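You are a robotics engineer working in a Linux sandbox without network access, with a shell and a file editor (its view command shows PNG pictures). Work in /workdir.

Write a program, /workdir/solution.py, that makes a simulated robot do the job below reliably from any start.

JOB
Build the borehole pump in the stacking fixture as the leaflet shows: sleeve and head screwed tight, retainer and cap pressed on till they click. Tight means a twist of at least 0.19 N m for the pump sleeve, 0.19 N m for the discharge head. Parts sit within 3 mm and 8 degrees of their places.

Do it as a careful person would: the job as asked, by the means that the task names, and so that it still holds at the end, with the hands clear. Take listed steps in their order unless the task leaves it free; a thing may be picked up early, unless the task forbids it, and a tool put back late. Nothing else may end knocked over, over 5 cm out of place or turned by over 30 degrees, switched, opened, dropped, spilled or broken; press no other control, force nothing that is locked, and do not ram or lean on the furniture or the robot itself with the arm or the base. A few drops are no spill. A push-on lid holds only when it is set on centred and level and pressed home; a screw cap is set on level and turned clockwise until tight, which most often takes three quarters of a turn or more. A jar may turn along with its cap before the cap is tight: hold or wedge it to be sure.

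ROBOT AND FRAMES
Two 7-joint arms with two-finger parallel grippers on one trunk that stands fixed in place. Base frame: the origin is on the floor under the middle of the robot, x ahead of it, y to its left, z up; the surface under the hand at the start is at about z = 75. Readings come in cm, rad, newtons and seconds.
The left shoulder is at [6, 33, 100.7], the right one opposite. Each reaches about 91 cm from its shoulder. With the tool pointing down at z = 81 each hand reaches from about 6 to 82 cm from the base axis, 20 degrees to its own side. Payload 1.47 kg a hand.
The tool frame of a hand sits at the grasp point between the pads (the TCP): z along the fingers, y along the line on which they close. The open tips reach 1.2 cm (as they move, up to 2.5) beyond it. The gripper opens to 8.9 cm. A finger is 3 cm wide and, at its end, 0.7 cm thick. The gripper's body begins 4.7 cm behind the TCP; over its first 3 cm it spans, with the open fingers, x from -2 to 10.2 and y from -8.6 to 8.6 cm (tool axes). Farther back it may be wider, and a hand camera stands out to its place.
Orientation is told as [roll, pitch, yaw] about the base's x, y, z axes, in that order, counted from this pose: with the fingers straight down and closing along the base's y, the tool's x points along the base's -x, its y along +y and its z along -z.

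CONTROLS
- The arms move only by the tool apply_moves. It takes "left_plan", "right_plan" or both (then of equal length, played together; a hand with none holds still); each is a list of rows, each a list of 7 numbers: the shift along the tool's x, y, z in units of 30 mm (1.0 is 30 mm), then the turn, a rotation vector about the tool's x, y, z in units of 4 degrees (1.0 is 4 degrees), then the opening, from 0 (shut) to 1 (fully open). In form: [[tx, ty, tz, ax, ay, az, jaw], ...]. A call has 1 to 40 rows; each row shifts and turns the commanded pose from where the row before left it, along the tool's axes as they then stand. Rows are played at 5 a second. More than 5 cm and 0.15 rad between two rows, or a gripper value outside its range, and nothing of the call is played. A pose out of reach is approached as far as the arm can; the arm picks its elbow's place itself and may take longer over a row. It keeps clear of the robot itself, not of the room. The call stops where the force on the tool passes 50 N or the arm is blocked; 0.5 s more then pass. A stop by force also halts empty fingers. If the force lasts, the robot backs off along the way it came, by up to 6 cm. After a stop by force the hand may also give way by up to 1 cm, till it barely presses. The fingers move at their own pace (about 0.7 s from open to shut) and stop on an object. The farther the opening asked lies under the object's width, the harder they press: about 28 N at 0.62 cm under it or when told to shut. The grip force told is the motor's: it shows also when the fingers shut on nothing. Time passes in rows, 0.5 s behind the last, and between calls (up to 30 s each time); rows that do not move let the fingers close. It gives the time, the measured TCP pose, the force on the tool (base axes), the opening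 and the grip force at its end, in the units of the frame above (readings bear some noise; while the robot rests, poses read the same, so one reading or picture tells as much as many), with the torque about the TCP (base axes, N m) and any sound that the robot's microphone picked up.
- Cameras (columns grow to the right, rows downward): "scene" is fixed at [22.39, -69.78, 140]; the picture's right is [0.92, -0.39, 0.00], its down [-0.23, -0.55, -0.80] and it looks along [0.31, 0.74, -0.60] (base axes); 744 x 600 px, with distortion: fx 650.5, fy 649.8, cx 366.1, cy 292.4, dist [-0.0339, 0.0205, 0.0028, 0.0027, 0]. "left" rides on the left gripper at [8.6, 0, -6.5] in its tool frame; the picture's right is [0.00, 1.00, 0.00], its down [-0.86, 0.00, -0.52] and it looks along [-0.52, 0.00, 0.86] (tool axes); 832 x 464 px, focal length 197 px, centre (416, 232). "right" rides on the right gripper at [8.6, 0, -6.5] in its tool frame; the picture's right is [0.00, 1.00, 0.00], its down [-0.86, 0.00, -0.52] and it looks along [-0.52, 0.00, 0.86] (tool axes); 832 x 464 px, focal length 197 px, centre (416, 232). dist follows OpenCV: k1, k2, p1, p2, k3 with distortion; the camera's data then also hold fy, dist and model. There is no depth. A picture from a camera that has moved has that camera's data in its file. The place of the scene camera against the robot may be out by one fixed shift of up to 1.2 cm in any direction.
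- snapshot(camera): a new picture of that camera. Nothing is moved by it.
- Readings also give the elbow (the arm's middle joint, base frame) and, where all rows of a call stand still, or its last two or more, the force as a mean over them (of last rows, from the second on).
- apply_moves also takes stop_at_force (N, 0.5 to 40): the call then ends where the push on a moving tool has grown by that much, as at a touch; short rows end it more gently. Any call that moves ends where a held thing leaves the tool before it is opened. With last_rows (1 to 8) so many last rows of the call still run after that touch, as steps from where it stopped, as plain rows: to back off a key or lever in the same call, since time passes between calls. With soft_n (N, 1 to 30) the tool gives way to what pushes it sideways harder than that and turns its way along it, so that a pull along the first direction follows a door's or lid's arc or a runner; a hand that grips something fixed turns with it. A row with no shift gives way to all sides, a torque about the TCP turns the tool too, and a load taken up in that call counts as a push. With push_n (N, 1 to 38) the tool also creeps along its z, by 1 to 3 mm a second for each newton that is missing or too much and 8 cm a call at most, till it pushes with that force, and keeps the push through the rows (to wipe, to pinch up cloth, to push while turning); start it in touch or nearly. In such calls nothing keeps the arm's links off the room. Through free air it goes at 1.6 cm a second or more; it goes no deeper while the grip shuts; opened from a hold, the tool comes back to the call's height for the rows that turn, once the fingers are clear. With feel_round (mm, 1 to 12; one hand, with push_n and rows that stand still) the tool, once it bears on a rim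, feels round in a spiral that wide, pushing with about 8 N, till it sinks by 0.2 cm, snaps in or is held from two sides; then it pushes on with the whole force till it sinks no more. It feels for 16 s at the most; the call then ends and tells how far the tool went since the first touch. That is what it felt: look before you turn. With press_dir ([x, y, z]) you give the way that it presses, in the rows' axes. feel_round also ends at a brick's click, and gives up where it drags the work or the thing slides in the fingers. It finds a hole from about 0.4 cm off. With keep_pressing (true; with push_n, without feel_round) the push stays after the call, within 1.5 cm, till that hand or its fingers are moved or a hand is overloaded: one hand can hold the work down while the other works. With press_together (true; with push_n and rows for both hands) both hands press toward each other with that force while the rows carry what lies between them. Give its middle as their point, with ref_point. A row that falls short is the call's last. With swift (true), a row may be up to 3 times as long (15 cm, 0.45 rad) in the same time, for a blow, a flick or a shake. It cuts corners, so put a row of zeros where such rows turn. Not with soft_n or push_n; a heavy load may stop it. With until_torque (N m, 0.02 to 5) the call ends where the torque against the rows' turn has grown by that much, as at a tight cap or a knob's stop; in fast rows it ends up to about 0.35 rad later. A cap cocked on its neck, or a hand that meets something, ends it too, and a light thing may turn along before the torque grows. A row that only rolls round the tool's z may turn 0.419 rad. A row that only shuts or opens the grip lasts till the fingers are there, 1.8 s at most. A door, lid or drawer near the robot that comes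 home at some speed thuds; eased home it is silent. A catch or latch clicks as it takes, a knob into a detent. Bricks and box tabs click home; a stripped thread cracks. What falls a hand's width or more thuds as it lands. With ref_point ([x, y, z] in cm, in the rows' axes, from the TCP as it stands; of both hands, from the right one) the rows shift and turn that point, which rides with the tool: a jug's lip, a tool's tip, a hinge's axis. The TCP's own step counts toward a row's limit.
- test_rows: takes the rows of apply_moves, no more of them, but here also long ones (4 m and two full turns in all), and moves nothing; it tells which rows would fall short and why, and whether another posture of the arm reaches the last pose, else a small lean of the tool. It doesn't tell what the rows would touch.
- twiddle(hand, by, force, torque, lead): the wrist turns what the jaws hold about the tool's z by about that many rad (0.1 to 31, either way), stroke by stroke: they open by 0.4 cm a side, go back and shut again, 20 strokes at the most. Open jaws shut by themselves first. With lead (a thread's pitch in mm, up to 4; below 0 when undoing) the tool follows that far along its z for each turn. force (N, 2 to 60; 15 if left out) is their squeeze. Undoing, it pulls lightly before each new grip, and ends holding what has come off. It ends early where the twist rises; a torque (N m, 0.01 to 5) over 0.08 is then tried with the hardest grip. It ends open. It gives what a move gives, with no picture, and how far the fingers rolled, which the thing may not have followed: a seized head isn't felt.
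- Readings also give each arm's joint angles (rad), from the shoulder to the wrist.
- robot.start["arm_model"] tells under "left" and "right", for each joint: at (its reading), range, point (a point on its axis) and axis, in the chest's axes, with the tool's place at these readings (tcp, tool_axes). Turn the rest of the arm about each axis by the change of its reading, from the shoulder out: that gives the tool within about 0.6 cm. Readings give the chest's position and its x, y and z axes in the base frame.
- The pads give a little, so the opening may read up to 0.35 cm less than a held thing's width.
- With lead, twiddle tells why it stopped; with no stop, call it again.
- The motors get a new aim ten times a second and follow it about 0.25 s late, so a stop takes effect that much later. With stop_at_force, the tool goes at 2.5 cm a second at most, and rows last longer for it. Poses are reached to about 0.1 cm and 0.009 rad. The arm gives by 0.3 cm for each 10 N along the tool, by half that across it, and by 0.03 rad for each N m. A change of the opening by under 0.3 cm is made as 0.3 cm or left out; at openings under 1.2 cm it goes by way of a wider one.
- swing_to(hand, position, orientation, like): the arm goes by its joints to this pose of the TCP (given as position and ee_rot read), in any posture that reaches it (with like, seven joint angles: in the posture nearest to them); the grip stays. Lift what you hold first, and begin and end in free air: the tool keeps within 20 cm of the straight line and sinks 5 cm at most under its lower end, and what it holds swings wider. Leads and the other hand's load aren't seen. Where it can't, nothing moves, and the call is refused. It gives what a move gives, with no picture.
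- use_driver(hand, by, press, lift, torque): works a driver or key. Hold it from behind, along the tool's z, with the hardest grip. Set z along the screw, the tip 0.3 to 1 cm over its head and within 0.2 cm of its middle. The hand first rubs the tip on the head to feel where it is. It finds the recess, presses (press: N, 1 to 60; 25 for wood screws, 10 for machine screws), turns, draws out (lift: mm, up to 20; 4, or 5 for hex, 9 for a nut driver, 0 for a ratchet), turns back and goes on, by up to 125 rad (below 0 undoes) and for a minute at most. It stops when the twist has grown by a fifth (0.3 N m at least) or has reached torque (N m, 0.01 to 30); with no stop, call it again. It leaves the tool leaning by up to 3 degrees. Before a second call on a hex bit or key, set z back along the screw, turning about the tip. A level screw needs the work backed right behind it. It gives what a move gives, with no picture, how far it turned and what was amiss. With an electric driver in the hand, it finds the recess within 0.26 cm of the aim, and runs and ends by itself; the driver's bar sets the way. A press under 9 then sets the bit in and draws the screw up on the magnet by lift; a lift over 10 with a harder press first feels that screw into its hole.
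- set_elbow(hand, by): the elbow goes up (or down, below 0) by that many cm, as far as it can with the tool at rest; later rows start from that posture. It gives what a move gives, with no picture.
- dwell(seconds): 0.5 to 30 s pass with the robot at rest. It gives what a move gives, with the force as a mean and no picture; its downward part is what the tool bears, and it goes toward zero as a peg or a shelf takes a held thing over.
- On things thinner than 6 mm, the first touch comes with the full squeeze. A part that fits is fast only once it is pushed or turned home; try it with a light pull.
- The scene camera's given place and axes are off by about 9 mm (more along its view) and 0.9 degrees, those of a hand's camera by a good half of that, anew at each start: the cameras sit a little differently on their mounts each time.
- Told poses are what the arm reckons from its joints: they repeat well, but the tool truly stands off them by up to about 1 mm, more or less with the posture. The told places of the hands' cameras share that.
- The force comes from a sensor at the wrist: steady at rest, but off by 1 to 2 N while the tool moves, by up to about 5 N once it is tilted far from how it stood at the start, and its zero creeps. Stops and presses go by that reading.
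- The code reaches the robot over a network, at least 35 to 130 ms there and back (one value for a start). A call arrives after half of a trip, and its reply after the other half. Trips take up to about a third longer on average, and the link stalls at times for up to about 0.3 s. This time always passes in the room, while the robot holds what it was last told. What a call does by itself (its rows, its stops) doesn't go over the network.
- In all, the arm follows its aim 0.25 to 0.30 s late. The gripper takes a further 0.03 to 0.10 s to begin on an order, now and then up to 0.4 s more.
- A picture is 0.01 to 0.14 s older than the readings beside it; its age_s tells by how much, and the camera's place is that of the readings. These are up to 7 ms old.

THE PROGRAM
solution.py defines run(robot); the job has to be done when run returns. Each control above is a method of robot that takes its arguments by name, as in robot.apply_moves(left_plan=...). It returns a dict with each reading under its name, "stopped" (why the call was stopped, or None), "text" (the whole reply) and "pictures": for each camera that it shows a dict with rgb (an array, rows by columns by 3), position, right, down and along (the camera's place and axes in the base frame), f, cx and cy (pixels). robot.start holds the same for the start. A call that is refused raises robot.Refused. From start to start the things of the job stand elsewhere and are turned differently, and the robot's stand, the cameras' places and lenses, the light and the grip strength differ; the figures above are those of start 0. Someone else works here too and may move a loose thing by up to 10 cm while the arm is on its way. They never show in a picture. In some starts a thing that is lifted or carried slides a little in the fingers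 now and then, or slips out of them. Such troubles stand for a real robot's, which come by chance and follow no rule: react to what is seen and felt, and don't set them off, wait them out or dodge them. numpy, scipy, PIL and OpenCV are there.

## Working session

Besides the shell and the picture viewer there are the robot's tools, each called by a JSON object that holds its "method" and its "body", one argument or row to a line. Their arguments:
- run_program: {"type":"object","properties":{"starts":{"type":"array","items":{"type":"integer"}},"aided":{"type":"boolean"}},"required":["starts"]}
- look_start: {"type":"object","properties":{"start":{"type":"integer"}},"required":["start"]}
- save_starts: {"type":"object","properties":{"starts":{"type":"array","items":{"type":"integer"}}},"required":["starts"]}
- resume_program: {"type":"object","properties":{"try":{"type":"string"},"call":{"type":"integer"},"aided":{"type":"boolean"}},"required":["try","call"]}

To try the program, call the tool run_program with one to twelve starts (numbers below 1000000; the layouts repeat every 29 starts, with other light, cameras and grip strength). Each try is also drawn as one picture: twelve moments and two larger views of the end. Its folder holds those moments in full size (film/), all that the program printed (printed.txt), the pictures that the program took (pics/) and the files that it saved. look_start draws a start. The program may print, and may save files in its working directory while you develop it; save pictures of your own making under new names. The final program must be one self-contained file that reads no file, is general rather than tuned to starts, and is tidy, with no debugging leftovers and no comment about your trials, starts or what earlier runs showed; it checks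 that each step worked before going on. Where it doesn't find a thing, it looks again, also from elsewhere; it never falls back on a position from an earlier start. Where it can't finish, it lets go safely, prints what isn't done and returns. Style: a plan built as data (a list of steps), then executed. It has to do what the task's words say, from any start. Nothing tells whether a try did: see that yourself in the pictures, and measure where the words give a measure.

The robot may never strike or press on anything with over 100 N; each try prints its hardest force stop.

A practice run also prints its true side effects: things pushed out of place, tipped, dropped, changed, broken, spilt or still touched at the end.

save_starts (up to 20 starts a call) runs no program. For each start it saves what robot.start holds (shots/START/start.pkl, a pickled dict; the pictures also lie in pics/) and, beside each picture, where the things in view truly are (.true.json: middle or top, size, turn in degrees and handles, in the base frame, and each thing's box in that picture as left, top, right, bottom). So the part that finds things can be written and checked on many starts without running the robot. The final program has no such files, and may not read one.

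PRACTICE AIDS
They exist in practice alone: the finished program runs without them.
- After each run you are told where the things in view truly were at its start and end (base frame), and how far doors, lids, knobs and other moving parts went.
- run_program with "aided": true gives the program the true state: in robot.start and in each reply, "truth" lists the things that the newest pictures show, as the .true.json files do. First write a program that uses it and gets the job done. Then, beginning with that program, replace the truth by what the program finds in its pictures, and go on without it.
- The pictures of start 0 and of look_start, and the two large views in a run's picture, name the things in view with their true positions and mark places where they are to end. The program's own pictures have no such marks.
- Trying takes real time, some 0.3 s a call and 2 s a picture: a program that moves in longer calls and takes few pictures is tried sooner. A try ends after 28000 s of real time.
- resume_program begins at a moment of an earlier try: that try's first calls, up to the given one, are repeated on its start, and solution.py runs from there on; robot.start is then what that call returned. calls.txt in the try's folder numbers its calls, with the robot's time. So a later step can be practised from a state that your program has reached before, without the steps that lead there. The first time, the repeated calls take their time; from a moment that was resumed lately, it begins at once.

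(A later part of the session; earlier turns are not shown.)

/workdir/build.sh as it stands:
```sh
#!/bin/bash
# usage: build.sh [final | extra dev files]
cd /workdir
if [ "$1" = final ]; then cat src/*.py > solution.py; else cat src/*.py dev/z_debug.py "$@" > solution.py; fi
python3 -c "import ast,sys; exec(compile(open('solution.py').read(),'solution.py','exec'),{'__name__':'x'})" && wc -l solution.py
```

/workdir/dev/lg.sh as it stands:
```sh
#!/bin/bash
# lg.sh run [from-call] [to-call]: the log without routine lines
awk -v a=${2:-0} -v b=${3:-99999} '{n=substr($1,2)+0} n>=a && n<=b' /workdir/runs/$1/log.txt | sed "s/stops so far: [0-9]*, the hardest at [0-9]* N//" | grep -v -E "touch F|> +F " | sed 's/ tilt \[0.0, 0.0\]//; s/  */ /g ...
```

```bash
cd /workdir; W=200 dev/lg.sh 024_start73 90 120; cat src/f_motion.py
```

```text
[91 186s] fit shaft r3 sup 0.83 at [40.5, 2.39, 83.13] d [-0.04, -0.04, -0.0] tilt [0.1, 0.3]
[91 186s] fit shaft r3 sup 0.77 at [40.2, 2.71, 82.23] d [-0.34, 0.28, 0.15] tilt [0.9, -0.5]
[91 186s] fit shaft r14 sup 0.82 at [40.46, 2.43, 82.96] d [-0.08, 0.01, -0.17] tilt [-0.5, 1.0]
[91 186s] fit housing r4 sup 0.86 at [42.97, 0.05, 75.95] d [0.06, 0.05, -0.05]
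[91 186s] mouth-axis [0.06, 0.05, 6.6] joints [-0.0, 0.0, 0.8, 2.1, 0.0, 1.1, -0.1]
[96 197s] lowered to 4.00 off axis [0.03, 0.04] F [-0.1, 0.2, 0.6] gap 1.03
[99 200s] fit shaft r5 sup 0.75 at [42.77, 0.11, 78.93] d [-0.14, 0.11, -0.07] tilt [0.2, -0.1]
[99 200s] BUILT shaft
[99 200s] choose left impeller [33.4, 8.2, 75.0] tilt 0 yaw 0 spin 180 lean -0.60 lower 0.0
[101 205s] fit impeller r7 sup 0.97 at [33.36, 8.32, 75.0] d [0.0, 0.08, 0.0]
[103 208s] <apply_moves> stopped in row 7 (left hand): the arm was blocked (arm near the robot's body) F [-0.2, 0.2, 0.2] T [0.02, -0.03, -0.02]
[105 210s] PRINT Setback: the fingers met something on their way down to the impeller.
[105 210s] choose left impeller [33.4, 8.3, 75.0] tilt 0 yaw 0 spin 90 lean -0.60 lower 0.0
[107 215s] fit impeller r7 sup 0.98 at [33.37, 8.36, 75.0] d [0.01, 0.04, 0.0]
[110 220s] fit impeller r4 sup 0.87 at [33.36, 8.41, 75.0] d [-0.01, 0.05, 0.0]
[110 220s] bore_angle 28.3
[111 221s] closed gap 1.60 joints [1.6, -0.1, -1.0, 2.7, 1.4, 0.5, -2.3]
[114 225s] fit impeller r3 sup 0.85 at [41.86, 3.34, 94.35] d [-0.06, -0.01, -0.0] tilt [-0.2, -0.5]
[114 225s] fit impeller r3 sup 0.76 at [41.87, 3.39, 94.15] d [-0.05, 0.04, 0.24] tilt [-0.2, -0.4]
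[114 225s] fit impeller r14 sup 0.85 at [41.86, 3.34, 94.35] d [-0.06, -0.0, -0.0] tilt [-0.1, -0.6]
[114 225s] mouth-axis [0.0, 0.0, 17.8] joints [1.0, -0.3, -0.4, 2.5, 0.5, 0.5, -1.1]
[120 242s] lowered to 6.59 off axis [0.01, 0.11] F [-0.1, 0.2, 0.7] gap 1.60


# ---------------------------------------------------------------- arms and clearance

class Trouble(Exception):
    """A step cannot be finished."""


class Setback(Exception):
    """Something did not go as planned; the step can be tried again."""


class NoWay(Setback):
    """No free way leads to a pose; nothing has moved."""


def attitude(yaw, lean=0.0):
    """Tool axes: pointing down, leant toward the camera's side by lean, then turned about the vertical."""
    return turn(yaw * UP) @ turn([0, -lean, 0]) @ TOOL_DOWN


def yaw_of(rot):
    return float(np.arctan2(-rot[0, 1], rot[1, 1]))


def lean_of(rot):
    return float(np.arctan2(-rot[2, 0], -rot[2, 2]))


class Chain:
    """The kinematics of one arm."""

    def __init__(self, start, name):
        model = start["arm_model"][name]
        axes, origin = np.array(start["chest axes"]), np.array(start["chest position"])
        self.zero, self.range = np.array(model["at"]), np.array(model["range"])
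        self.points, self.axes = np.array(model["point"]) @ axes + origin, np.array(model["axis"]) @ axes
        self.axes /= np.linalg.norm(self.axes, axis=1, keepdims=True)
        self.tcp = np.array(model["tcp"]) @ axes + origin
        self.rot = Rotation.from_matrix((np.array(model["tool_axes"]) @ axes).T).as_matrix()
        self.side = 1 if name == "left" else -1

    def forward(self, joints):
        """The tool's pose, and a point on and the direction of each joint's axis."""
        rot, shift, points, axes = np.eye(3), np.zeros(3), [], []
        for point, axis, angle in zip(self.points, self.axes, joints - self.zero):
            points.append(rot @ point + shift)
            axes.append(rot @ axis)
            step = turn(axis * angle)
            shift, rot = shift + rot @ (point - step @ point), rot @ step
        return rot @ self.tcp + shift, rot @ self.rot, np.array(points), np.array(axes)

    def bearing(self, pos):
        return float(np.arctan2(*(pos - self.points[0])[1::-1]))

    def twist(self, pos, rot):
        """The tool's yaw against the arm's bearing, from 0 to 2 pi; the wrist cannot pass through 0."""
        return (yaw_of(rot) - self.bearing(pos)) % (2 * np.pi)

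    def solve(self, pos, rot, ease=0.2):
        """Joint angles for a pose, with the elbow up, or None where the pose is not well within reach."""
        joints = np.array([-self.side * self.bearing(pos), 0.1, 0, 1.8, 0, 1.2,
                           self.side * (self.twist(pos, rot) - np.pi)])
        for _ in range(24):
            at, at_rot, points, axes = self.forward(joints)
            error = np.r_[(pos - at) / 30, cv2.Rodrigues(rot @ at_rot.T)[0].ravel()]
            if np.abs(error).max() < 2e-3:
                margins = np.minimum(joints - self.range[:, 0], self.range[:, 1] - joints)
                return joints if margins.min() > ease and joints[3] > 2.5 * ease else None
            arms = (at - points) / 30
            swings = axes[:, [1, 2, 0]] * arms[:, [2, 0, 1]] - axes[:, [2, 0, 1]] * arms[:, [1, 2, 0]]
            jacobian = np.hstack([swings, axes]).T * [1, 1, 0.5, 1, 1, 1, 1]
            step = jacobian.T @ np.linalg.solve(jacobian @ jacobian.T + 2e-3 * np.eye(6), error)
            joints = joints + step * [1, 1, 0.5, 1, 1, 1, 1] * min(1, 0.4 / np.abs(step).max())
        return None


HAND_BODY = np.array([((-2.8, -5.2, -7.5), (2.8, 5.2, -4.65)), ((-3.1, -5.2, -11), (3.1, 5.2, -7.5)),
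                      ((-3.8, -5.2, -15), (3.8, 5.2, -11)), ((-5.8, -2.6, -11.7), (-3, 2.6, -7.5)),
                      ((7.2, -1.5, -8.8), (10.2, 1.5, -4.9)), ((3, -0.8, -12.6), (8, 0.8, -7.5)),
                      ((-4.5, -4.5, -21), (4.5, 4.5, -15)), ((-7, -7, -31), (7, 7, -21))])


def hand_boxes(gap):
    """The fingers, gripper, camera and wrist as boxes (low corner, high corner) in the tool's frame."""
    half, tip = gap / 2, tip_reach(gap)
    boxes = list(HAND_BODY)
    for low, high in (((-1.5, half, tip - 3.9), (1.5, half + 0.75, tip)),
                      ((-1.0, half, tip - 3.9), (1.0, half + 1.4, tip - 0.9)),
                      ((-1.4, max(half - 1.2, 0.9), tip - 5.7), (1.4, half + 2.6, tip - 3.9)),
                      ((-1.0, 0.9, -8.5), (1.0, min(half + 5.0, 8.6), tip - 5.7))):
        boxes += [(low, high), ((low[0], -high[1], low[2]), (high[0], -low[1], high[2]))]
    return np.array(boxes)


def box_distances(points, boxes):
    """Signed distance from each point to the nearest box."""
    beyond = np.maximum(boxes[:, None, 0] - points, points - boxes[:, None, 1])
    return (np.linalg.norm(np.maximum(beyond, 0), axis=-1) + np.minimum(beyond.max(-1), 0)).min(0)


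def clearance(pos, rot, boxes, obstacles):
    """The least distance between boxes that ride with the tool and the obstacle points."""
    local = (obstacles - pos) @ rot
    near = local[np.all((local > boxes[:, 0].min(0) - 4) & (local < boxes[:, 1].max(0) + 4), axis=1)]
    return min(4.0, float(box_distances(near, boxes).min())) if len(near) else 4.0


def headroom(pos, rot, boxes, obstacles):
    """The least clearance at a pose and on the way straight up from it."""
    return min(clearance(pos + rise * UP, rot, boxes, obstacles) for rise in (0, 2, 4, 7, 10))


def lowest(pos, rot, boxes):
    """The height of the lowest corner of boxes that ride with the tool."""
    return float(pos[2] + np.minimum(boxes[:, 0] * rot[2], boxes[:, 1] * rot[2]).sum(1).min())


class Hand:
    """One arm with its gripper and camera. pos and rot are the commanded pose, at and at_rot the measured one."""

    def __init__(self, robot, name):
        self.robot, self.name, self.chain = robot, name, Chain(robot.start, name)
        self.mount = np.zeros(6)
        self.load = None      # the part in the fingers, with its pose in the tool's frame
        self.load_gap = 0     # the fingers' gap on that part
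        self.origin = None    # that part where it was picked up
        self.errand = None    # the step that it was picked up for
        self.lost = None      # a part that has left the fingers, where it was last
        self.heard = ""
        self.note(robot.start)
        self.pos, self.rot, self.opening = self.at, self.at_rot, FULL_GAP

    def note(self, reply):
        """Takes this hand's readings from a reply of the robot."""
        self.heard += str(reply.get("heard") or "")
        self.at = np.array(reply[self.name + "_position"], float)
        self.at_rot = Rotation.from_euler("xyz", reply[self.name + "_ee_rot"]).as_matrix() @ TOOL_DOWN
        self.gap, self.joints = reply[self.name + "_finger_gap"], np.array(reply[self.name + "_joint angles"])
        return reply

    def rest_here(self):
        self.pos, self.rot = self.at, self.at_rot

    def view_of(self, reply):
        return View(reply["pictures"][self.name], self.at, self.at_rot, self.gap, self.mount)

    def held(self):
        """The part in the fingers, where it now is."""
        return Part(self.load.kind, self.at + self.at_rot @ self.load.pos, self.at_rot @ self.load.rot)

    def hold(self, part):
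        self.load = Part(part.kind, (part.pos - self.at) @ self.at_rot, self.at_rot.T @ part.rot)

    def hulls(self):
        return [self.at + box_corners(*box.T) @ self.at_rot.T for box in hand_boxes(self.gap)]

    def boxes(self):
        """The room that the hand takes up with its load, or while its fingers go to the opening asked."""
        if self.load is not None:
            return np.vstack([hand_boxes(self.gap), self.load.boxes()])
        gaps = np.linspace(self.gap, self.opening, int(abs(self.gap - self.opening) / 2 + 1.8))
        return np.vstack([HAND_BODY] + [hand_boxes(gap)[len(HAND_BODY):] for gap in gaps])

    def play(self, poses, **options):
        """Plays one row for each pose. Returns why the robot stopped, or None."""
        for first in range(0, len(poses), 40):
            stations = [(self.pos, self.rot)] + poses[first:first + 40]
            rows = [[*((p1 - p0) @ r0 / 3.0), *(np.degrees(rotvec_of(r0.T @ r1)) / 4), self.opening / FULL_GAP]
                    for (p0, r0), (p1, r1) in zip(stations, stations[1:])]
            reply = self.note(self.robot.apply_moves(**{self.name + "_plan": np.array(rows).tolist()}, **options))
            self.pos, self.rot = stations[-1]
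            stopped = reply["stopped"] or ("it fell short" if np.linalg.norm(self.at - self.pos) > 1.0 else None)
            if stopped and "on the row's line" in reply["text"]:
                self.pos, self.rot = self.nearest(stations)
            elif stopped:
                self.rest_here()
            if np.linalg.norm(self.at - self.pos) > 0.4 or np.linalg.norm(rotvec_of(self.at_rot.T @ self.rot)) > 0.025:
                self.rest_here()
            if self.load is not None:
                self.feel_load(stopped or "")
            if stopped:
                return stopped
        return None

    def feel_load(self, stopped):
        """Notes from the fingers whether the load has slipped out, or down to its narrower end."""
        if "left the tool" in stopped or self.gap < 0.7 * self.load_gap:
            self.lost, self.load = self.held(), None
            raise Setback("the %s slipped out of the fingers" % self.lost.kind)
        if self.gap < 0.9 * self.load_gap:
            self.load.pos = self.load.world(-self.load.size.play * UP)
            self.load_gap = self.gap

    def nearest(self, stations):
        """The pose on a way that is nearest to where the tool stands."""
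        poses = []
        for (p0, _), (p1, r1) in zip(stations, stations[1:]):
            share = np.clip((self.at - p0) @ (p1 - p0) / max((p1 - p0) @ (p1 - p0), 1e-9), 0, 1)
            poses.append((p0 + share * (p1 - p0), r1))
        return min(poses, key=lambda pose: np.linalg.norm(pose[0] - self.at))

    def line(self, start, end, step=4.0):
        """Poses along a straight way, turning the way round that the wrist allows."""
        (p0, r0), (p1, r1) = start, end
        yaw0, yaw1 = yaw_of(r0), yaw_of(r1)
        swing = self.chain.twist(p1, r1) - self.chain.twist(p0, r0) + self.chain.bearing(p1) - self.chain.bearing(p0)
        if abs(swing) > 6.0 and np.linalg.norm(p1 - p0) < 6:
            swing = wrap(swing)
        rest = turn(-yaw0 * UP) @ r0
        tilt = rotvec_of(turn(-yaw1 * UP) @ r1 @ rest.T)
        count = int(max(np.linalg.norm(p1 - p0) / step, np.hypot(swing, np.linalg.norm(tilt)) / 0.14)) + 1
        return [(p0 + s * (p1 - p0), turn((yaw0 + s * swing) * UP) @ turn(s * tilt) @ rest)
                for s in np.linspace(0, 1, count + 1)[1:]]

    def path(self, goals, step=4.0):
        stations = [(self.pos, self.rot)] + list(goals)
        return [pose for a, b in zip(stations, stations[1:]) for pose in self.line(a, b, step)]

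    def move(self, pos, rot=None, step=4.0, rest=0, **options):
        goal = (np.asarray(pos, float), self.rot if rot is None else rot)
        return self.play(self.path([goal], step) + [goal] * rest, **options)

    def grip(self, opening):
        self.opening = float(np.clip(opening, 0, FULL_GAP))
        return self.play([(self.pos, self.rot)] * 2)

    def press(self, force):
        self.play([(self.pos, self.rot)] * 10, push_n=force)
        self.rest_here()

    def twiddle(self, angle, **options):
        """Turns what the fingers hold along a thread. Returns how far they rolled and why they stopped."""
        reply = self.note(self.robot.twiddle(hand=self.name, by=angle, force=20, lead=2.0 * np.sign(angle), **options))
        self.rest_here()
        return abs(reply.get("fingers rolled", 0)), reply["stopped"] or ""

    def unwind(self):
        """Rolls the wrist away from the end of its range."""
        way = self.chain.side * np.sign(self.joints[6])
        self.play([(self.pos, self.rot @ turn([0, 0, way * angle])) for angle in (0.3, 0.6, 0.9)])

    def raise_elbow(self):
        """Brings the arm back to its plain posture, if it has strayed from it."""
        joints = self.chain.solve(self.pos, self.rot)
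        if joints is None or abs(self.joints[2] - joints[2]) < 0.5:
            return
        angles = Rotation.from_matrix(self.rot @ TOOL_DOWN).as_euler("xyz")
        try:
            self.note(self.robot.swing_to(hand=self.name, position=self.pos.tolist(), orientation=angles.tolist(),
                                          like=joints.tolist()))
        except self.robot.Refused:
            return
        self.rest_here()

    def reaches(self, pos, rot, obstacles, ease=0.2):
        """Whether the arm reaches a pose with its joints at ease and its forearm clear."""
        joints = self.chain.solve(pos, rot, ease) if abs(self.chain.twist(pos, rot) - np.pi) < 3.1 - 3 * ease else None
        if joints is None or joints[5] < 1.5 * ease or joints[3] > 3.15 - 1.5 * ease:
            return False
        shoulder, elbow, wrist = self.chain.forward(joints)[2][[1, 3, 5]]
        shares = np.clip((obstacles - elbow) @ (wrist - elbow) / np.sum((wrist - elbow) ** 2), 0, 1)
        return np.linalg.norm(obstacles - elbow - np.outer(shares, wrist - elbow), axis=1).min() > 6 + 10 * ease \
            and np.linalg.norm(wrist - shoulder * [1, -1, 1]) > 22 + 10 * ease

    def ceiling(self, pos, rot):
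        """How high the tool can rise straight up from a pose."""
        height = pos[2]
        while height < BENCH_Z + 38 and self.chain.solve(np.r_[pos[:2], height + 4], rot) is not None:
            height += 2.5
        return height

    def ways(self, goal, hubs):
        """Kinds of way to a pose, the plainest first: up, across and down; by way of a hub; by scattered stations."""
        ends = [(self.pos, self.rot), goal]
        tops, chance = [self.ceiling(*end) for end in ends], np.random.default_rng(0)
        levels = np.arange(min(self.pos[2], goal[0][2]), BENCH_Z + 39, 2.5)

        def way(heights, vias):
            first, last = [(np.r_[p[:2], np.clip(h, p[2], top)], r) for (p, r), h, top in zip(ends, heights, tops)]
            return [first, *vias, last]

        def station(near, rot):
            pos = np.r_[near[:2] + chance.uniform((-22, -20), (2, 20)), BENCH_Z + chance.uniform(10, 34)]
            twist = np.pi + chance.uniform(0.3, 1.0) * (self.chain.twist(near, rot) - np.pi)
            lean = chance.uniform() * lean_of(rot) - chance.uniform(0, 0.4)
            return pos, attitude(self.chain.bearing(pos) + twist, lean)

        yield (way((z, z), []) for z in levels)
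        yield (way((z, z), [(np.r_[hub, z], rot) for rot in rots])
               for rots in ([goal[1]], [self.rot], [self.rot, goal[1]]) for hub in hubs for z in levels)
        yield (way(BENCH_Z + chance.uniform(8, 34, 2), [station(*end) for end in ends if chance.uniform() < 0.8])
               for _ in range(400))

    def route(self, pos, rot, obstacles, hubs):
        """Stations of a free way to a pose."""
        boxes, best, best_margin = self.boxes(), None, 0.3
        for ways, enough in zip(self.ways((pos, rot), hubs), (1.2, 0.7, 0.3)):
            for stations in ways:
                way = stations[:1] + [pose for a, b in zip(stations, stations[1:]) for pose in self.line(a, b, 2.0)]
                margin = 4.0
                for p, r in way[::-1]:
                    if margin > best_margin:
                        margin = min(margin, lowest(p, r, boxes) - BENCH_Z - 4, clearance(p, r, boxes, obstacles))
                if margin > best_margin and all(self.reaches(*pose, obstacles, 0.1) for pose in way[2:-1:3]):
                    best, best_margin = stations + [(pos, rot)], margin
                if best_margin > 1.5:
                    break
            if best_margin > enough:
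                return best
        raise NoWay("there is no free way for the %s hand" % self.name)
```

```bash
cd /workdir; W=200 dev/lg.sh 024_start71 0 36 | tail -25; W=200 dev/lg.sh 024_start71 144 175; grep -n "foot_angle\|def socket\|def hexagon\|def bore_angle" src/*.py
```

```text
[8 23s] calib n3 [0.359, 0.129, -0.24, 0.002, 0.002, 0.011] fixture [57.94, 5.05, 75.0] yaw -0.000 sup 0.91
[14 36s] calib n3 [0.185, 0.119, 0.32, 0.001, 0.002, -0.001] fixture [57.91, 5.15, 75.0] yaw -0.002 sup 0.84
[14 36s] search 16 -> [('retainer', [66.2, -35.0]), ('cap', [68.6, -0.4]), ('diffuser', [63.7, -18.0]), ('impeller', [55.4, 37.9]), ('impeller', [40.9, 23.6]), ('housing', [46.4, 9.5]), ('shaft', [67.
[20 56s] calib n5 [0.181, 0.076, 0.299, 0.002, 0.001, 0.0] fixture [57.88, 5.14, 75.0] yaw -0.001 sup 0.83
[27 77s] calib n5 [0.468, -0.026, -0.25, 0.005, 0.005, 0.01] fixture [57.93, 5.03, 75.0] yaw -0.002 sup 0.88
[27 77s] choose left housing [46.4, 9.5, 75.0] tilt 0 yaw 0 spin 150 lean 0.00 lower 0.0
[29 82s] fit housing r7 sup 0.84 at [46.31, 9.55, 75.0] d [-0.14, 0.01, 0.0]
[29 82s] foot_angle 37.5 n1
[31 85s] fit housing r7 sup 0.92 at [46.46, 9.47, 75.0] d [0.15, -0.09, 0.0]
[34 90s] fit housing r4 sup 0.69 at [46.36, 9.5, 75.0] d [-0.1, 0.03, 0.0]
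[35 91s] closed gap 5.52 joints [0.0, 0.3, 0.5, 2.2, -0.2, 0.6, 0.2]
[144 234s] SET DOWN housing [41.0, 9.0, 75.0] tilt 0 yaw 0
[144 234s] choose left housing [41.0, 9.0, 75.0] tilt 0 yaw 0 spin 75 lean 0.00 lower 0.0
[146 236s] fit housing r3 sup 0.75 at [40.9, 9.13, 75.0] d [-0.14, 0.09, 0.0]
[146 236s] fit housing r7 sup 0.75 at [40.9, 9.13, 75.0] d [-0.14, 0.09, 0.0]
[146 236s] foot_angle 34.5 n1
[148 239s] fit housing r7 sup 0.89 at [41.03, 9.04, 75.0] d [0.13, -0.08, 0.0]
[151 244s] fit housing r3 sup 0.69 at [40.97, 9.09, 75.0] d [-0.07, 0.05, 0.0]
[151 244s] fit housing r4 sup 0.69 at [40.97, 9.09, 75.0] d [-0.07, 0.05, 0.0]
[152 246s] closed gap 5.60 joints [0.1, 0.2, 0.5, 2.4, -0.2, 0.6, 0.2]
[154 248s] fit housing r3 sup 0.86 at [41.01, 9.04, 80.22] d [0.04, -0.07, 0.11] tilt [0.1, -0.1]
[154 248s] fit housing r3 sup 0.35 at [40.89, 9.1, 78.81] d [-0.08, -0.02, 0.05] tilt [-0.8, 0.5]
[154 248s] fit housing r14 sup 0.86 at [41.01, 9.04, 80.22] d [0.05, -0.07, 0.11] tilt [0.1, -0.1]
[156 251s] fit housing r3 sup 0.95 at [54.81, 6.19, 78.78] d [0.06, -0.03, 0.11] tilt [0.4, -0.1]
[156 251s] fit housing r3 sup 0.44 at [54.6, 6.27, 77.12] d [-0.15, 0.05, 0.09] tilt [0.9, -0.2]
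[156 251s] fit housing r14 sup 0.95 at [54.81, 6.18, 78.79] d [0.06, -0.03, 0.11] tilt [0.4, -0.1]
[156 251s] fit fixture r4 sup 0.83 at [57.91, 5.05, 74.97] d [-0.02, 0.02, -0.03]
[156 251s] mouth-axis [-0.02, 0.02, 2.2] joints [0.1, 0.5, 0.4, 1.8, -0.2, 0.9, 0.3]
[161 261s] lowered to 1.10 off axis [-0.03, 0.02] F [-0.2, -0.2, -1.9] gap 5.60
[164 264s] fit housing r5 sup 0.84 at [57.87, 5.03, 76.04] d [-0.06, 0.0, 0.04] tilt [0.6, 0.0]
[164 264s] BUILT housing
[164 264s] choose left shaft [67.0, 24.9, 75.6] tilt 0 yaw -107 spin 165 lean 0.00 lower 0.0
[166 267s] fit shaft r7 sup 0.76 at [66.98, 24.89, 75.6] d [0.02, -0.08, 0.0] tilt [-0.0, -0.3]
[169 272s] fit shaft r4 sup 0.87 at [66.92, 24.89, 75.6] d [-0.06, -0.0, -0.0] tilt [-0.4, -0.1]
[173 277s] closed gap 1.00 joints [-0.1, 0.6, 0.3, 1.5, -0.2, 1.1, 0.3]
[175 279s] fit shaft r3 sup 0.90 at [66.86, 24.98, 81.24] d [0.0, -0.01, -0.02] tilt [-0.6, -0.2]
[175 279s] fit shaft r3 sup 0.90 at [66.65, 24.97, 80.81] d [-0.21, -0.02, -0.0] tilt [0.2, -0.1]
[175 279s] fit shaft r14 sup 0.87 at [66.81, 24.98, 81.05] d [-0.05, -0.01, -0.21] tilt [-1.8, -0.3]
src/d_fit.py:54:def hexagon(across_flats, z):
src/d_shapes.py:36:def bore_angle(body, view):
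src/d_shapes.py:44:def foot_angle(body, views):
src/j_handler.py:146:        return foot_angle(part, views)
```

```bash
cd /workdir; cat src/j_handler.py
```

```text
# ---------------------------------------------------------------- picking up and setting down

RELEASES = (0.79, 0.58, -1.05, 1.05, -0.79, -1.3, 1.3, -1.57, 1.57)    # leans of the tool when it has turned a part
QUARTER = np.radians(92)                                               # the most that one grasp turns a part
CROSSWISE = (-1.3, -1.57, 1.3, -1.05, 1.05, 1.57, 0.79)                # leans that take a lying shaft to its seat


def pose_for(load, spot, spin, tilt=0.0):
    """The tool's pose that holds its load over a spot, upright or tilted so that the tool leans less."""
    rot = turn(spin * UP) @ load.rot.T
    rot = rot @ turn([0, np.sign(lean_of(rot)) * tilt, 0])
    held = Part(load.kind, rot @ load.pos, rot @ load.rot)
    short = held.spot[2] + 0.15 - lowest(np.zeros(3), rot, hand_boxes(held.width)[len(HAND_BODY):])
    return spot - held.spot + max(short, 0) * (spot[2] < BENCH_Z + 0.5) * UP, rot


def squared(load):
    """A load as the pads set it: with its axis midway between them."""
    axis = load.rot[:, 2]
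    rot = turn(np.cross(axis, axis * [1, 0, 1])) @ load.rot
    return Part(load.kind, load.pos * [1, 0, 1], rot)


def release_tilt(load):
    """The least tilt at which the hand can let its load go on the bench, so that it rights itself or lies."""
    rights = 0.75 * np.arctan2(load.size.outline[0, 0], load.size.height / 2)
    for tilt in [*np.arange(0, rights, 0.05), *np.radians(load.size.rests[1:])]:
        if lowest(*pose_for(load, BENCH_Z * UP, 0.0, tilt), HAND_BODY) > BENCH_Z + 0.45:
            return tilt
    return np.pi


def righting(part):
    """The tilt to which one grasp can bring a part, and the leans against its axis that do so."""
    goal = max(0.0, part.tilt - QUARTER)
    goal = np.pi / 2 if goal > 1.1 else goal
    return goal, Step.leans if part.upright else [np.sign(lean) * (goal + abs(lean)) for lean in RELEASES]


class Handler(Scout):
    """Takes parts up and stands them down."""

    def base(self, hand, step):
        """The place on the bench over which a step is done."""
        if not step.on_bench:
            return self.axis[hand]
        if not self.bench.parts(step.onto):
            raise Setback("the %s has been moved" % step.onto)
        return self.bench.parts(step.onto)[0].pos

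    def placing(self, hand, load, spot, rise, spins=SPINS, tilt=0.0):
        """The best spin with which the hand can lower its load onto a spot from this height, or None."""
        around, stack = self.bench.surroundings(), self.bench.stack()
        fingers = hand_boxes((load.size.width if tilt == 0 and load.rot[2, 2] < -0.7 else load.size.band[0]) + 2)
        in_fixture = np.linalg.norm((spot - self.bench.fixture.pos)[:2]) < 2
        boxes, cramped = np.vstack([fingers, load.boxes()]) if tilt else fingers, None
        poses = {spin: pose_for(load, spot, spin, tilt) for spin in spins}
        for spin in sorted(spins, key=lambda spin: abs(hand.chain.twist(*poses[spin]) - np.pi)):
            pos, rot = poses[spin]
            if all(hand.reaches(pos + up * UP, rot, around) for up in (rise, 0)):
                room = min(headroom(pos, rot, boxes, around),
                           4 * headroom(pos, rot, HAND_BODY if in_fixture else boxes, stack))
                if room > 1.2:
                    return spin
                if room > 0.4 and cramped is None:
                    cramped = spin
        return cramped

    def choose(self, parts, leans, serves):
        """The best hand, part and grip for a grasp that serves its purpose, or None."""
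        options, verdicts = [], {}
        for part in parts:
            for rank, lean in enumerate(leans):
                for grip in part.grips(lean):
                    pos, rot = part.grasp(*grip)
                    if rot[2, 2] > -0.2 or lowest(pos, rot, HAND_BODY) < BENCH_Z + 0.45:
                        continue
                    for hand in self.hands:
                        across = max(0.0, hand.chain.side * (self.bench.fixture.pos[1] - pos[1]))
                        failed = sum(np.linalg.norm(rotvec_of(rot.T @ old)) < 0.5 for old in part.tried)
                        cost = 2 * rank + 3 * grip[2] + across / 6 + abs(hand.chain.twist(pos, rot) - np.pi) \
                            + (hand is not self.active) + 3 * failed
                        options.append((cost, hand, part, grip, pos, rot))
        options.sort(key=lambda option: option[0])
        obstacles = {part: self.bench.obstacles(part) for part in parts}
        for margin in (1.2, 0.6, 0.1):
            for _, hand, part, grip, pos, rot in options:
                if verdicts.get((hand, grip[1:])) is False \
                        or headroom(pos, rot, hand_boxes(part.width + 2), obstacles[part]) < margin \
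                        or not all(hand.reaches(pos + up * UP, rot, obstacles[part]) for up in (0, 8)):
                    continue
                verdicts[hand, grip[1:]] = serves(hand, Part(part.kind, (part.pos - pos) @ rot, rot.T @ part.rot))
                if verdicts[hand, grip[1:]]:
                    return hand, part, grip
        return None

    def choose_for(self, step, parts):
        """The best grasp that takes one of these parts straight to its seat, or None."""
        def serves(hand, load):
            seat = self.base(hand, step) + step.seat * UP
            return self.placing(hand, load, seat, step.entry + 2 - step.seat) is not None

        return self.choose([part for part in parts if part.upright], step.leans, serves) \
            or self.choose([part for part in parts if part.lying and part.kind == "shaft"], CROSSWISE, serves)

    def handy(self, part, step):
        """Whether a part could be taken from where it rests, for its step or to be stood up."""
        if part.upright or part.kind == "shaft":
            return self.choose_for(step, [part]) is not None
        tilt, leans = righting(part)
        return self.choose([part], leans, lambda hand, load: release_tilt(load) < tilt + 0.1) is not None

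    def free_spots(self, hand, load, step, home=None):
        """Clear places of the bench where the hand can let its load go, the handy ones first: (spot, spin, tilt)."""
        middle, obstacles, tilt = self.bench.fixture.pos, self.bench.obstacles(), release_tilt(load)
        spots = middle + box_corners(np.arange(-17, 12, 2.0), np.arange(-44, 45, 2.0), [0])
        low = obstacles[obstacles[:, 2] < BENCH_Z + 22][::2, :2]
        rooms = np.array([np.linalg.norm(low - spot[:2], axis=1).min() for spot in spots])
        costs = np.linalg.norm(spots - middle - [-6, hand.chain.side * 18, 0], axis=1) - 4 * np.minimum(rooms, 11)
        best, awkward = [home] * (home is not None), []
        for index in np.argsort(costs):
            if len(best) < 50 and rooms[index] > load.size.radius + 2 \
                    and all(np.linalg.norm(spots[index] - spot) > 4.5 for spot in best):
                best.append(spots[index])
        for spot in best:
            for spins in [SPINS] if tilt == 0 else sorted(SPINS.reshape(-1, 3), key=lambda spins: abs(
                    hand.chain.twist(*pose_for(load, spot, spins[1], tilt)) - np.pi)):
                spin = self.placing(hand, load, spot, 8, spins, tilt)
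                if spin is not None:
                    held = Part(load.kind, spot, pose_for(load, spot, spin, tilt)[1] @ load.rot)
                    if self.handy(Part.resting(load.kind, spot, tilt, held.yaw), step):
                        yield spot, spin, tilt
                    else:
                        awkward.append((spot, spin, tilt))
        yield from awkward

    def foot_key(self, hand, part):
        """How far the housing's frame has to be turned for x to face a flat of its foot."""
        target = part.pos + 0.6 * UP
        views = self.glance(hand, target, np.pi, 0.52, 0.45, (20,), 2.0) \
            or self.glance(hand, target, np.pi, 0.6, 0.35, (27,), 2.0)
        for view in views:
            self.confirm(part, view)
        return foot_angle(part, views)

    def pick(self, step, hand, part, grip):
        """Takes up a part, looking at it again from above and from between the fingers."""
        self.use(hand)
        key = self.foot_key(hand, part) if part.kind == "housing" and part.upright else 0.0
        hand.opening = min(part.width + 2, FULL_GAP)
        pos, rot = part.grasp(*grip)
        part.tried.append(rot)
        rise = (max(BENCH_Z + 6.5, part.top + 1.5) - lowest(pos, rot, hand_boxes(part.width))) * UP
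        self.travel(hand, pos + rise, rot)
        self.confirm(part, self.look(hand))
        pos, rot = part.grasp(*grip)
        try:
            if hand.move(pos + rise, rot) or hand.move(pos, step=0.5, rest=1, stop_at_force=8):
                raise Setback("the fingers met something on their way down to the %s" % part.kind)
            view = self.look(hand)
            self.confirm(part, view, 4)
            if part.kind == "impeller" and part.upright:
                key = bore_angle(part, view)
            self.close(hand, part)
        except Setback:
            hand.grip(part.width + 2)
            hand.move(hand.pos + rise)
            if len(part.tried) > 1 and part in self.bench.loose:
                self.bench.forget(part, dropped=True)
            raise
        if part.kind == "shaft":
            key = np.arctan2(*(hand.at_rot[:, 1] @ part.rot)[1::-1])
        self.bench.loose.remove(part)
        hand.hold(part.moved(np.r_[0, 0, 0, key * part.rot[:, 2]]))
        hand.load, hand.load_gap, hand.origin, hand.errand = squared(hand.load), hand.gap, part, step
        on_stack = np.linalg.norm((part.pos - self.bench.fixture.pos)[:2]) < 2
        hand.move(hand.pos + max(2.5 + part.size.play, on_stack * (self.bench.top() + 1 - part.pos[2])) * UP, step=1.0)
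        if part.upright and part.size.play > 2:
            self.check_load(hand, self.look(hand), 0.7)

    def close(self, hand, part):
        """Shuts the fingers, on the shaft onto two flats, and checks their gap."""
        hand.grip(0)
        if part.kind == "shaft" and part.upright and 0.06 < hand.gap - part.width < 0.4:
            hand.grip(part.width + 1)
            hand.move(hand.pos, turn(0.35 * UP) @ hand.rot)
            hand.grip(0)
        if abs(hand.gap - part.width) > 0.35:
            raise Setback("the fingers did not close on the %s" % part.kind)

    def check_load(self, hand, view, least=0.0):
        """Takes from a view how the part sits in the fingers, if it has shifted by at least so much."""
        held, blockers = hand.held(), [self.bench.fixture] + self.bench.blockers()
        frame = dict(axes=hand.at_rot, pivot=hand.at + hand.at_rot[:, 2])
        firm, loose = (0.12, 0.06, 0.1, 0.004, 0.02, 0.004), (0.5, 0.06, 0.5, 0.004, 0.15, 0.004)
        slid = max((Part(held.kind, held.pos - drop * UP, held.rot) for drop in np.arange(0.45, held.size.play, 0.3)),
                   key=lambda guess: evidence(guess, [view], blockers))
        cases = (held, firm, 3, 0.0), (slid, firm, 3, 0.12), (held, loose, 14, 0.27)
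        fits = [(*fit(guess, [view], spreads, reach, blockers, **frame), doubt)
                for guess, spreads, reach, doubt in cases]
        fitted = max(fits, key=lambda one: one[1] - one[2])[0]
        if np.linalg.norm(fitted.pos - held.pos) >= least:
            hand.hold(fitted)

    def let_go(self, hand, clear):
        """Opens the fingers and lifts them to a height."""
        hand.load = None
        hand.grip(max(hand.gap + 1.6, hand.opening))
        hand.move(hand.pos + max(0.5, clear - lowest(hand.pos, hand.rot, hand.boxes())) * UP, step=1.5, rest=1)

    def set_down(self, hand, home=None):
        """Lets the held part go on a clear place of the bench, as upright as the grasp allows.

        Returns the height at which it seemed to be when it touched down.
        """
        step = STEP_OF[hand.load.kind] if hand.errand.on_bench else hand.errand
        for place in islice(self.free_spots(hand, hand.load, step, home), 12):
            pos, rot = pose_for(hand.load, *place)
            views = self.look_from(hand, [(pos + 4 * UP, rot)])
            if views:
                break
        else:
            raise Setback("there is no place to put the %s" % hand.load.kind)
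        self.check_load(hand, views[0])
        pos, rot = pose_for(hand.load, *place)
        spare = lowest(pos, rot, hand_boxes(hand.gap)) - BENCH_Z - 0.1
        hand.move(pos + 1.0 * UP, rot, step=1.0, rest=1)
        hand.move(pos - np.clip(spare, 0, 0.8) * UP, step=0.12, stop_at_force=5)
        held, tilt = hand.held(), place[2]
        stays = tilt == 0 or (held.lying and held.size.height > 4 * held.size.radius)
        part = Part.resting(held.kind, self.bench.on_floor(held.spot), tilt * stays, held.yaw)
        self.let_go(hand, part.top + 1.5)
        self.bench.loose.append(part)
        if not stays:
            self.bench.forget(part, dropped=True)
        return held.spot[2] - part.spot[2]

    def restand(self, step, parts):
        """Stands one of these parts on a clear place, turned toward upright. Returns whether there was a way."""
        for part in sorted(parts, key=lambda part: part.tilt):
            either_end = part.kind == "sleeve" and part.lying and not self.bench.sleeve_proved
            for tilt, leans in (righting(part), (part.tilt, [part.tilt + lean for lean in Step.leans])):
                choice = self.choose([part] + [part.reversed()] * either_end, leans, lambda hand, load:
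                                     release_tilt(load) < tilt + 0.1 and any(self.free_spots(hand, load, step)))
                if choice:
                    hand, chosen, grip = choice
                    part.become(chosen)
                    self.pick(step, hand, part, grip)
                    self.set_down(hand)
                    return True
        return False
```

```bash
cd /workdir; for r in runs/02[234]_*; do n=$(awk '/BUILT housing/{exit} /lowered to/{c++} END{print c}' $r/log.txt); t=$(grep -c "lowered to" $r/log.txt); echo -n "$(basename $r):$n/$t  "; done; echo; sed -n 1,80p src/d_shapes.py
```

```text
022_start33:6/25  022_start36:5/21  022_start38:1/22  022_start39:1/23  022_start45:3/24  022_start47:8/28  022_start48:4/20  022_start54:4/25  022_start56:1/24  022_start57:2/23  023_start33:2/23  023_start38:4/25  023_start45:1/19  023_start57:7/34  023_start59:2/23  023_start60:3/19  023_start61:2/19  023_start63:8/25  023_start64:1/17  023_start66:3/24  024_start58:1/20  024_start65:6/22  024_start68:1/21  024_start69:3/22  024_start70:2/21  024_start71:25/42  024_start72:1/20  024_start73:5/23  024_start75:5/22  024_start76:3/25  


SHAPES = {
    "fixture": Shape([(2.6, 3.8, 1, 2.2)], [(3.78, 2.17), (3.8, 1.0)], [(3.8, 1, 2.2)],
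                     rectangle(5.5, 6.5, 1.0) + rectangle(5.5, 6.5, 0.0) + hexagon(4.48, 2.2),
                     [((-5.5, -6.5, 0), (5.5, 6.5, 1))]),
    "housing": Shape([(0, 2.8, 1.2, 3.0), (1.0, 2.8, 3.0, 4.5), (1.0, 2.45, 4.4, 5.45), (1.1, 2.28, 5.3, 5.6)],
                     [(2.8, 1.21), (2.81, 4.5), (2.28, 5.59), (1.09, 5.59)], [(2.79, 1.2, 4.5)]),
    "housing foot": Shape([(0, 1.95, 0, 1.2), (0, 2.8, 1.2, 4.5)],
                          lines=hexagon(4.0, 0.0) + [(a, a + 1.2 * UP) for a, _ in hexagon(4.0, 0.0)]),
    "impeller": Shape([(0, 2, 0.05, 0.2), (1.2, 2, 0.85, 1), (0.6, 0.8, 0, 2.36)],
                      [(2.02, 0.08), (2.02, 0.98), (1.19, 1.02), (0.8, 2.35)], [(0.81, 1, 2.3)], under=[(0.62, 0.0)]),
    "diffuser": Shape([(2.1, 2.39, 0.03, 2.38), (0.85, 2.39, 1.6, 2.0)],
                      [(2.38, 0.04), (2.39, 2.36), (0.83, 2.0)], [(2.38, 0, 2.4)], under=[(2.12, 0.0), (0.9, 1.55)]),
    "bearing": Shape([(2.05, 2.4, 0.03, 1.16), (0.43, 0.9, 0, 1.6)],
                     [(2.41, 0.05), (2.41, 1.14), (2.04, 1.22), (0.91, 1.6), (0.42, 1.61)], [(2.41, 0, 1.2)],
                     under=[(2.04, 0.0), (0.91, 0.0), (0.45, 0.0)]),
    "poppet": Shape([(0, 1.1, 0.03, 0.55), (0, 1.38, 0.55, 0.95), (0, 0.6, 0.1, 3.57)],
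                    [(1.39, 0.95), (1.39, 0.55), (1.11, 0.05), (0.5, 3.66)], [(0.61, 1.0, 3.5)]),
    "retainer": Shape([(0.65, 1.4, 0.03, 0.65), (0.65, 1.8, 0.62, 1.78)],
                      [(1.81, 0.63), (1.8, 1.75), (0.63, 1.81), (1.41, 0.05)], [(1.8, 0.6, 1.75)],
                      under=[(0.7, 0.0)]),
    "head": Shape([(1.5, 2.4, 0.12, 1.6), (1.0, 2.78, 1.55, 2.78), (1.45, 2.0, 2.7, 4.97)],
                  [(2.77, 1.55), (2.8, 2.77), (2.0, 4.97), (1.45, 4.96), (2.42, 0.14)],
                  [(1.99, 2.8, 4.95), (2.79, 1.6, 2.75)], under=[(1.85, 0.0)]),
    "block": Shape([(0.95, 1.9, 0, 2.4), (0, 3.0, 0, 0.6)]),
    "cap": Shape([(1.85, 2.15, 0.05, 1.28), (0, 2.15, 1.0, 1.28)], [(2.17, 0.06), (2.16, 1.27)], [(2.17, 0.05, 1.25)],
                 under=[(1.85, 0.02), (1.82, 1.0)]),
    "sleeve": Shape([(2.5, 2.7, 0, 13.4)], [(2.7, 0), (2.7, 13.4), (2.5, 13.4)], [(2.7, 0, 13.4)],
                    under=[(2.5, 0)]),
    "shaft": Shape([(0, 0.9, 0, 2.5), (0, 0.55, 0, 12.2), (0, 0.4, 0, 13.68)],
                   [(0.9, 2.5), (0.9, 0.05), (0.38, 13.68)], [(0.58, 2.7, 12.0), (0.4, 12.3, 13.6), (0.9, 0.1, 2.4)]),
}


def bore_angle(body, view):
    """The heading of a flat of an impeller's hexagonal bore."""
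    angles = np.arange(72) * np.pi / 36
    points = body.pos + (np.linspace(0.52, 0.68, 5)[:, None, None] * heading(angles) + 2.4 * UP) @ body.rot.T
    brightness = view.sample(view.rgb.astype(np.float32), view.project(points)).sum((0, 2))
    return np.angle((brightness * np.exp(6j * angles)).sum()) / 6


def foot_angle(body, views):
    """The heading of a flat of the housing's hexagonal foot."""
    angles = np.radians(np.arange(0, 60, 1.5))
    scores = np.zeros(len(angles))
    for view in views:
        for i, angle in enumerate(angles):
            guess = Part("housing foot", body.pos, body.rot @ turn(angle * UP))
            sighting = Sighting(view, guess)
            scores[i] += sighting.strength(view.project(guess.pos + sighting.local @ guess.rot.T)).sum()
    return angles[ndimage.gaussian_filter1d(scores, 1.0, mode="wrap").argmax()]
```

```bash
cd /workdir; ./build.sh final; wc -l solution.py; awk 'length>120' solution.py | wc -l; python3 -c "import ast;ast.parse(open('solution.py').read())"; grep -n "truth\|open(\|pickle\|debug\|trial" solution.py; cp solution.py /tmp/final_v1.py
```

```text
2106 solution.py
2106 solution.py
0
```

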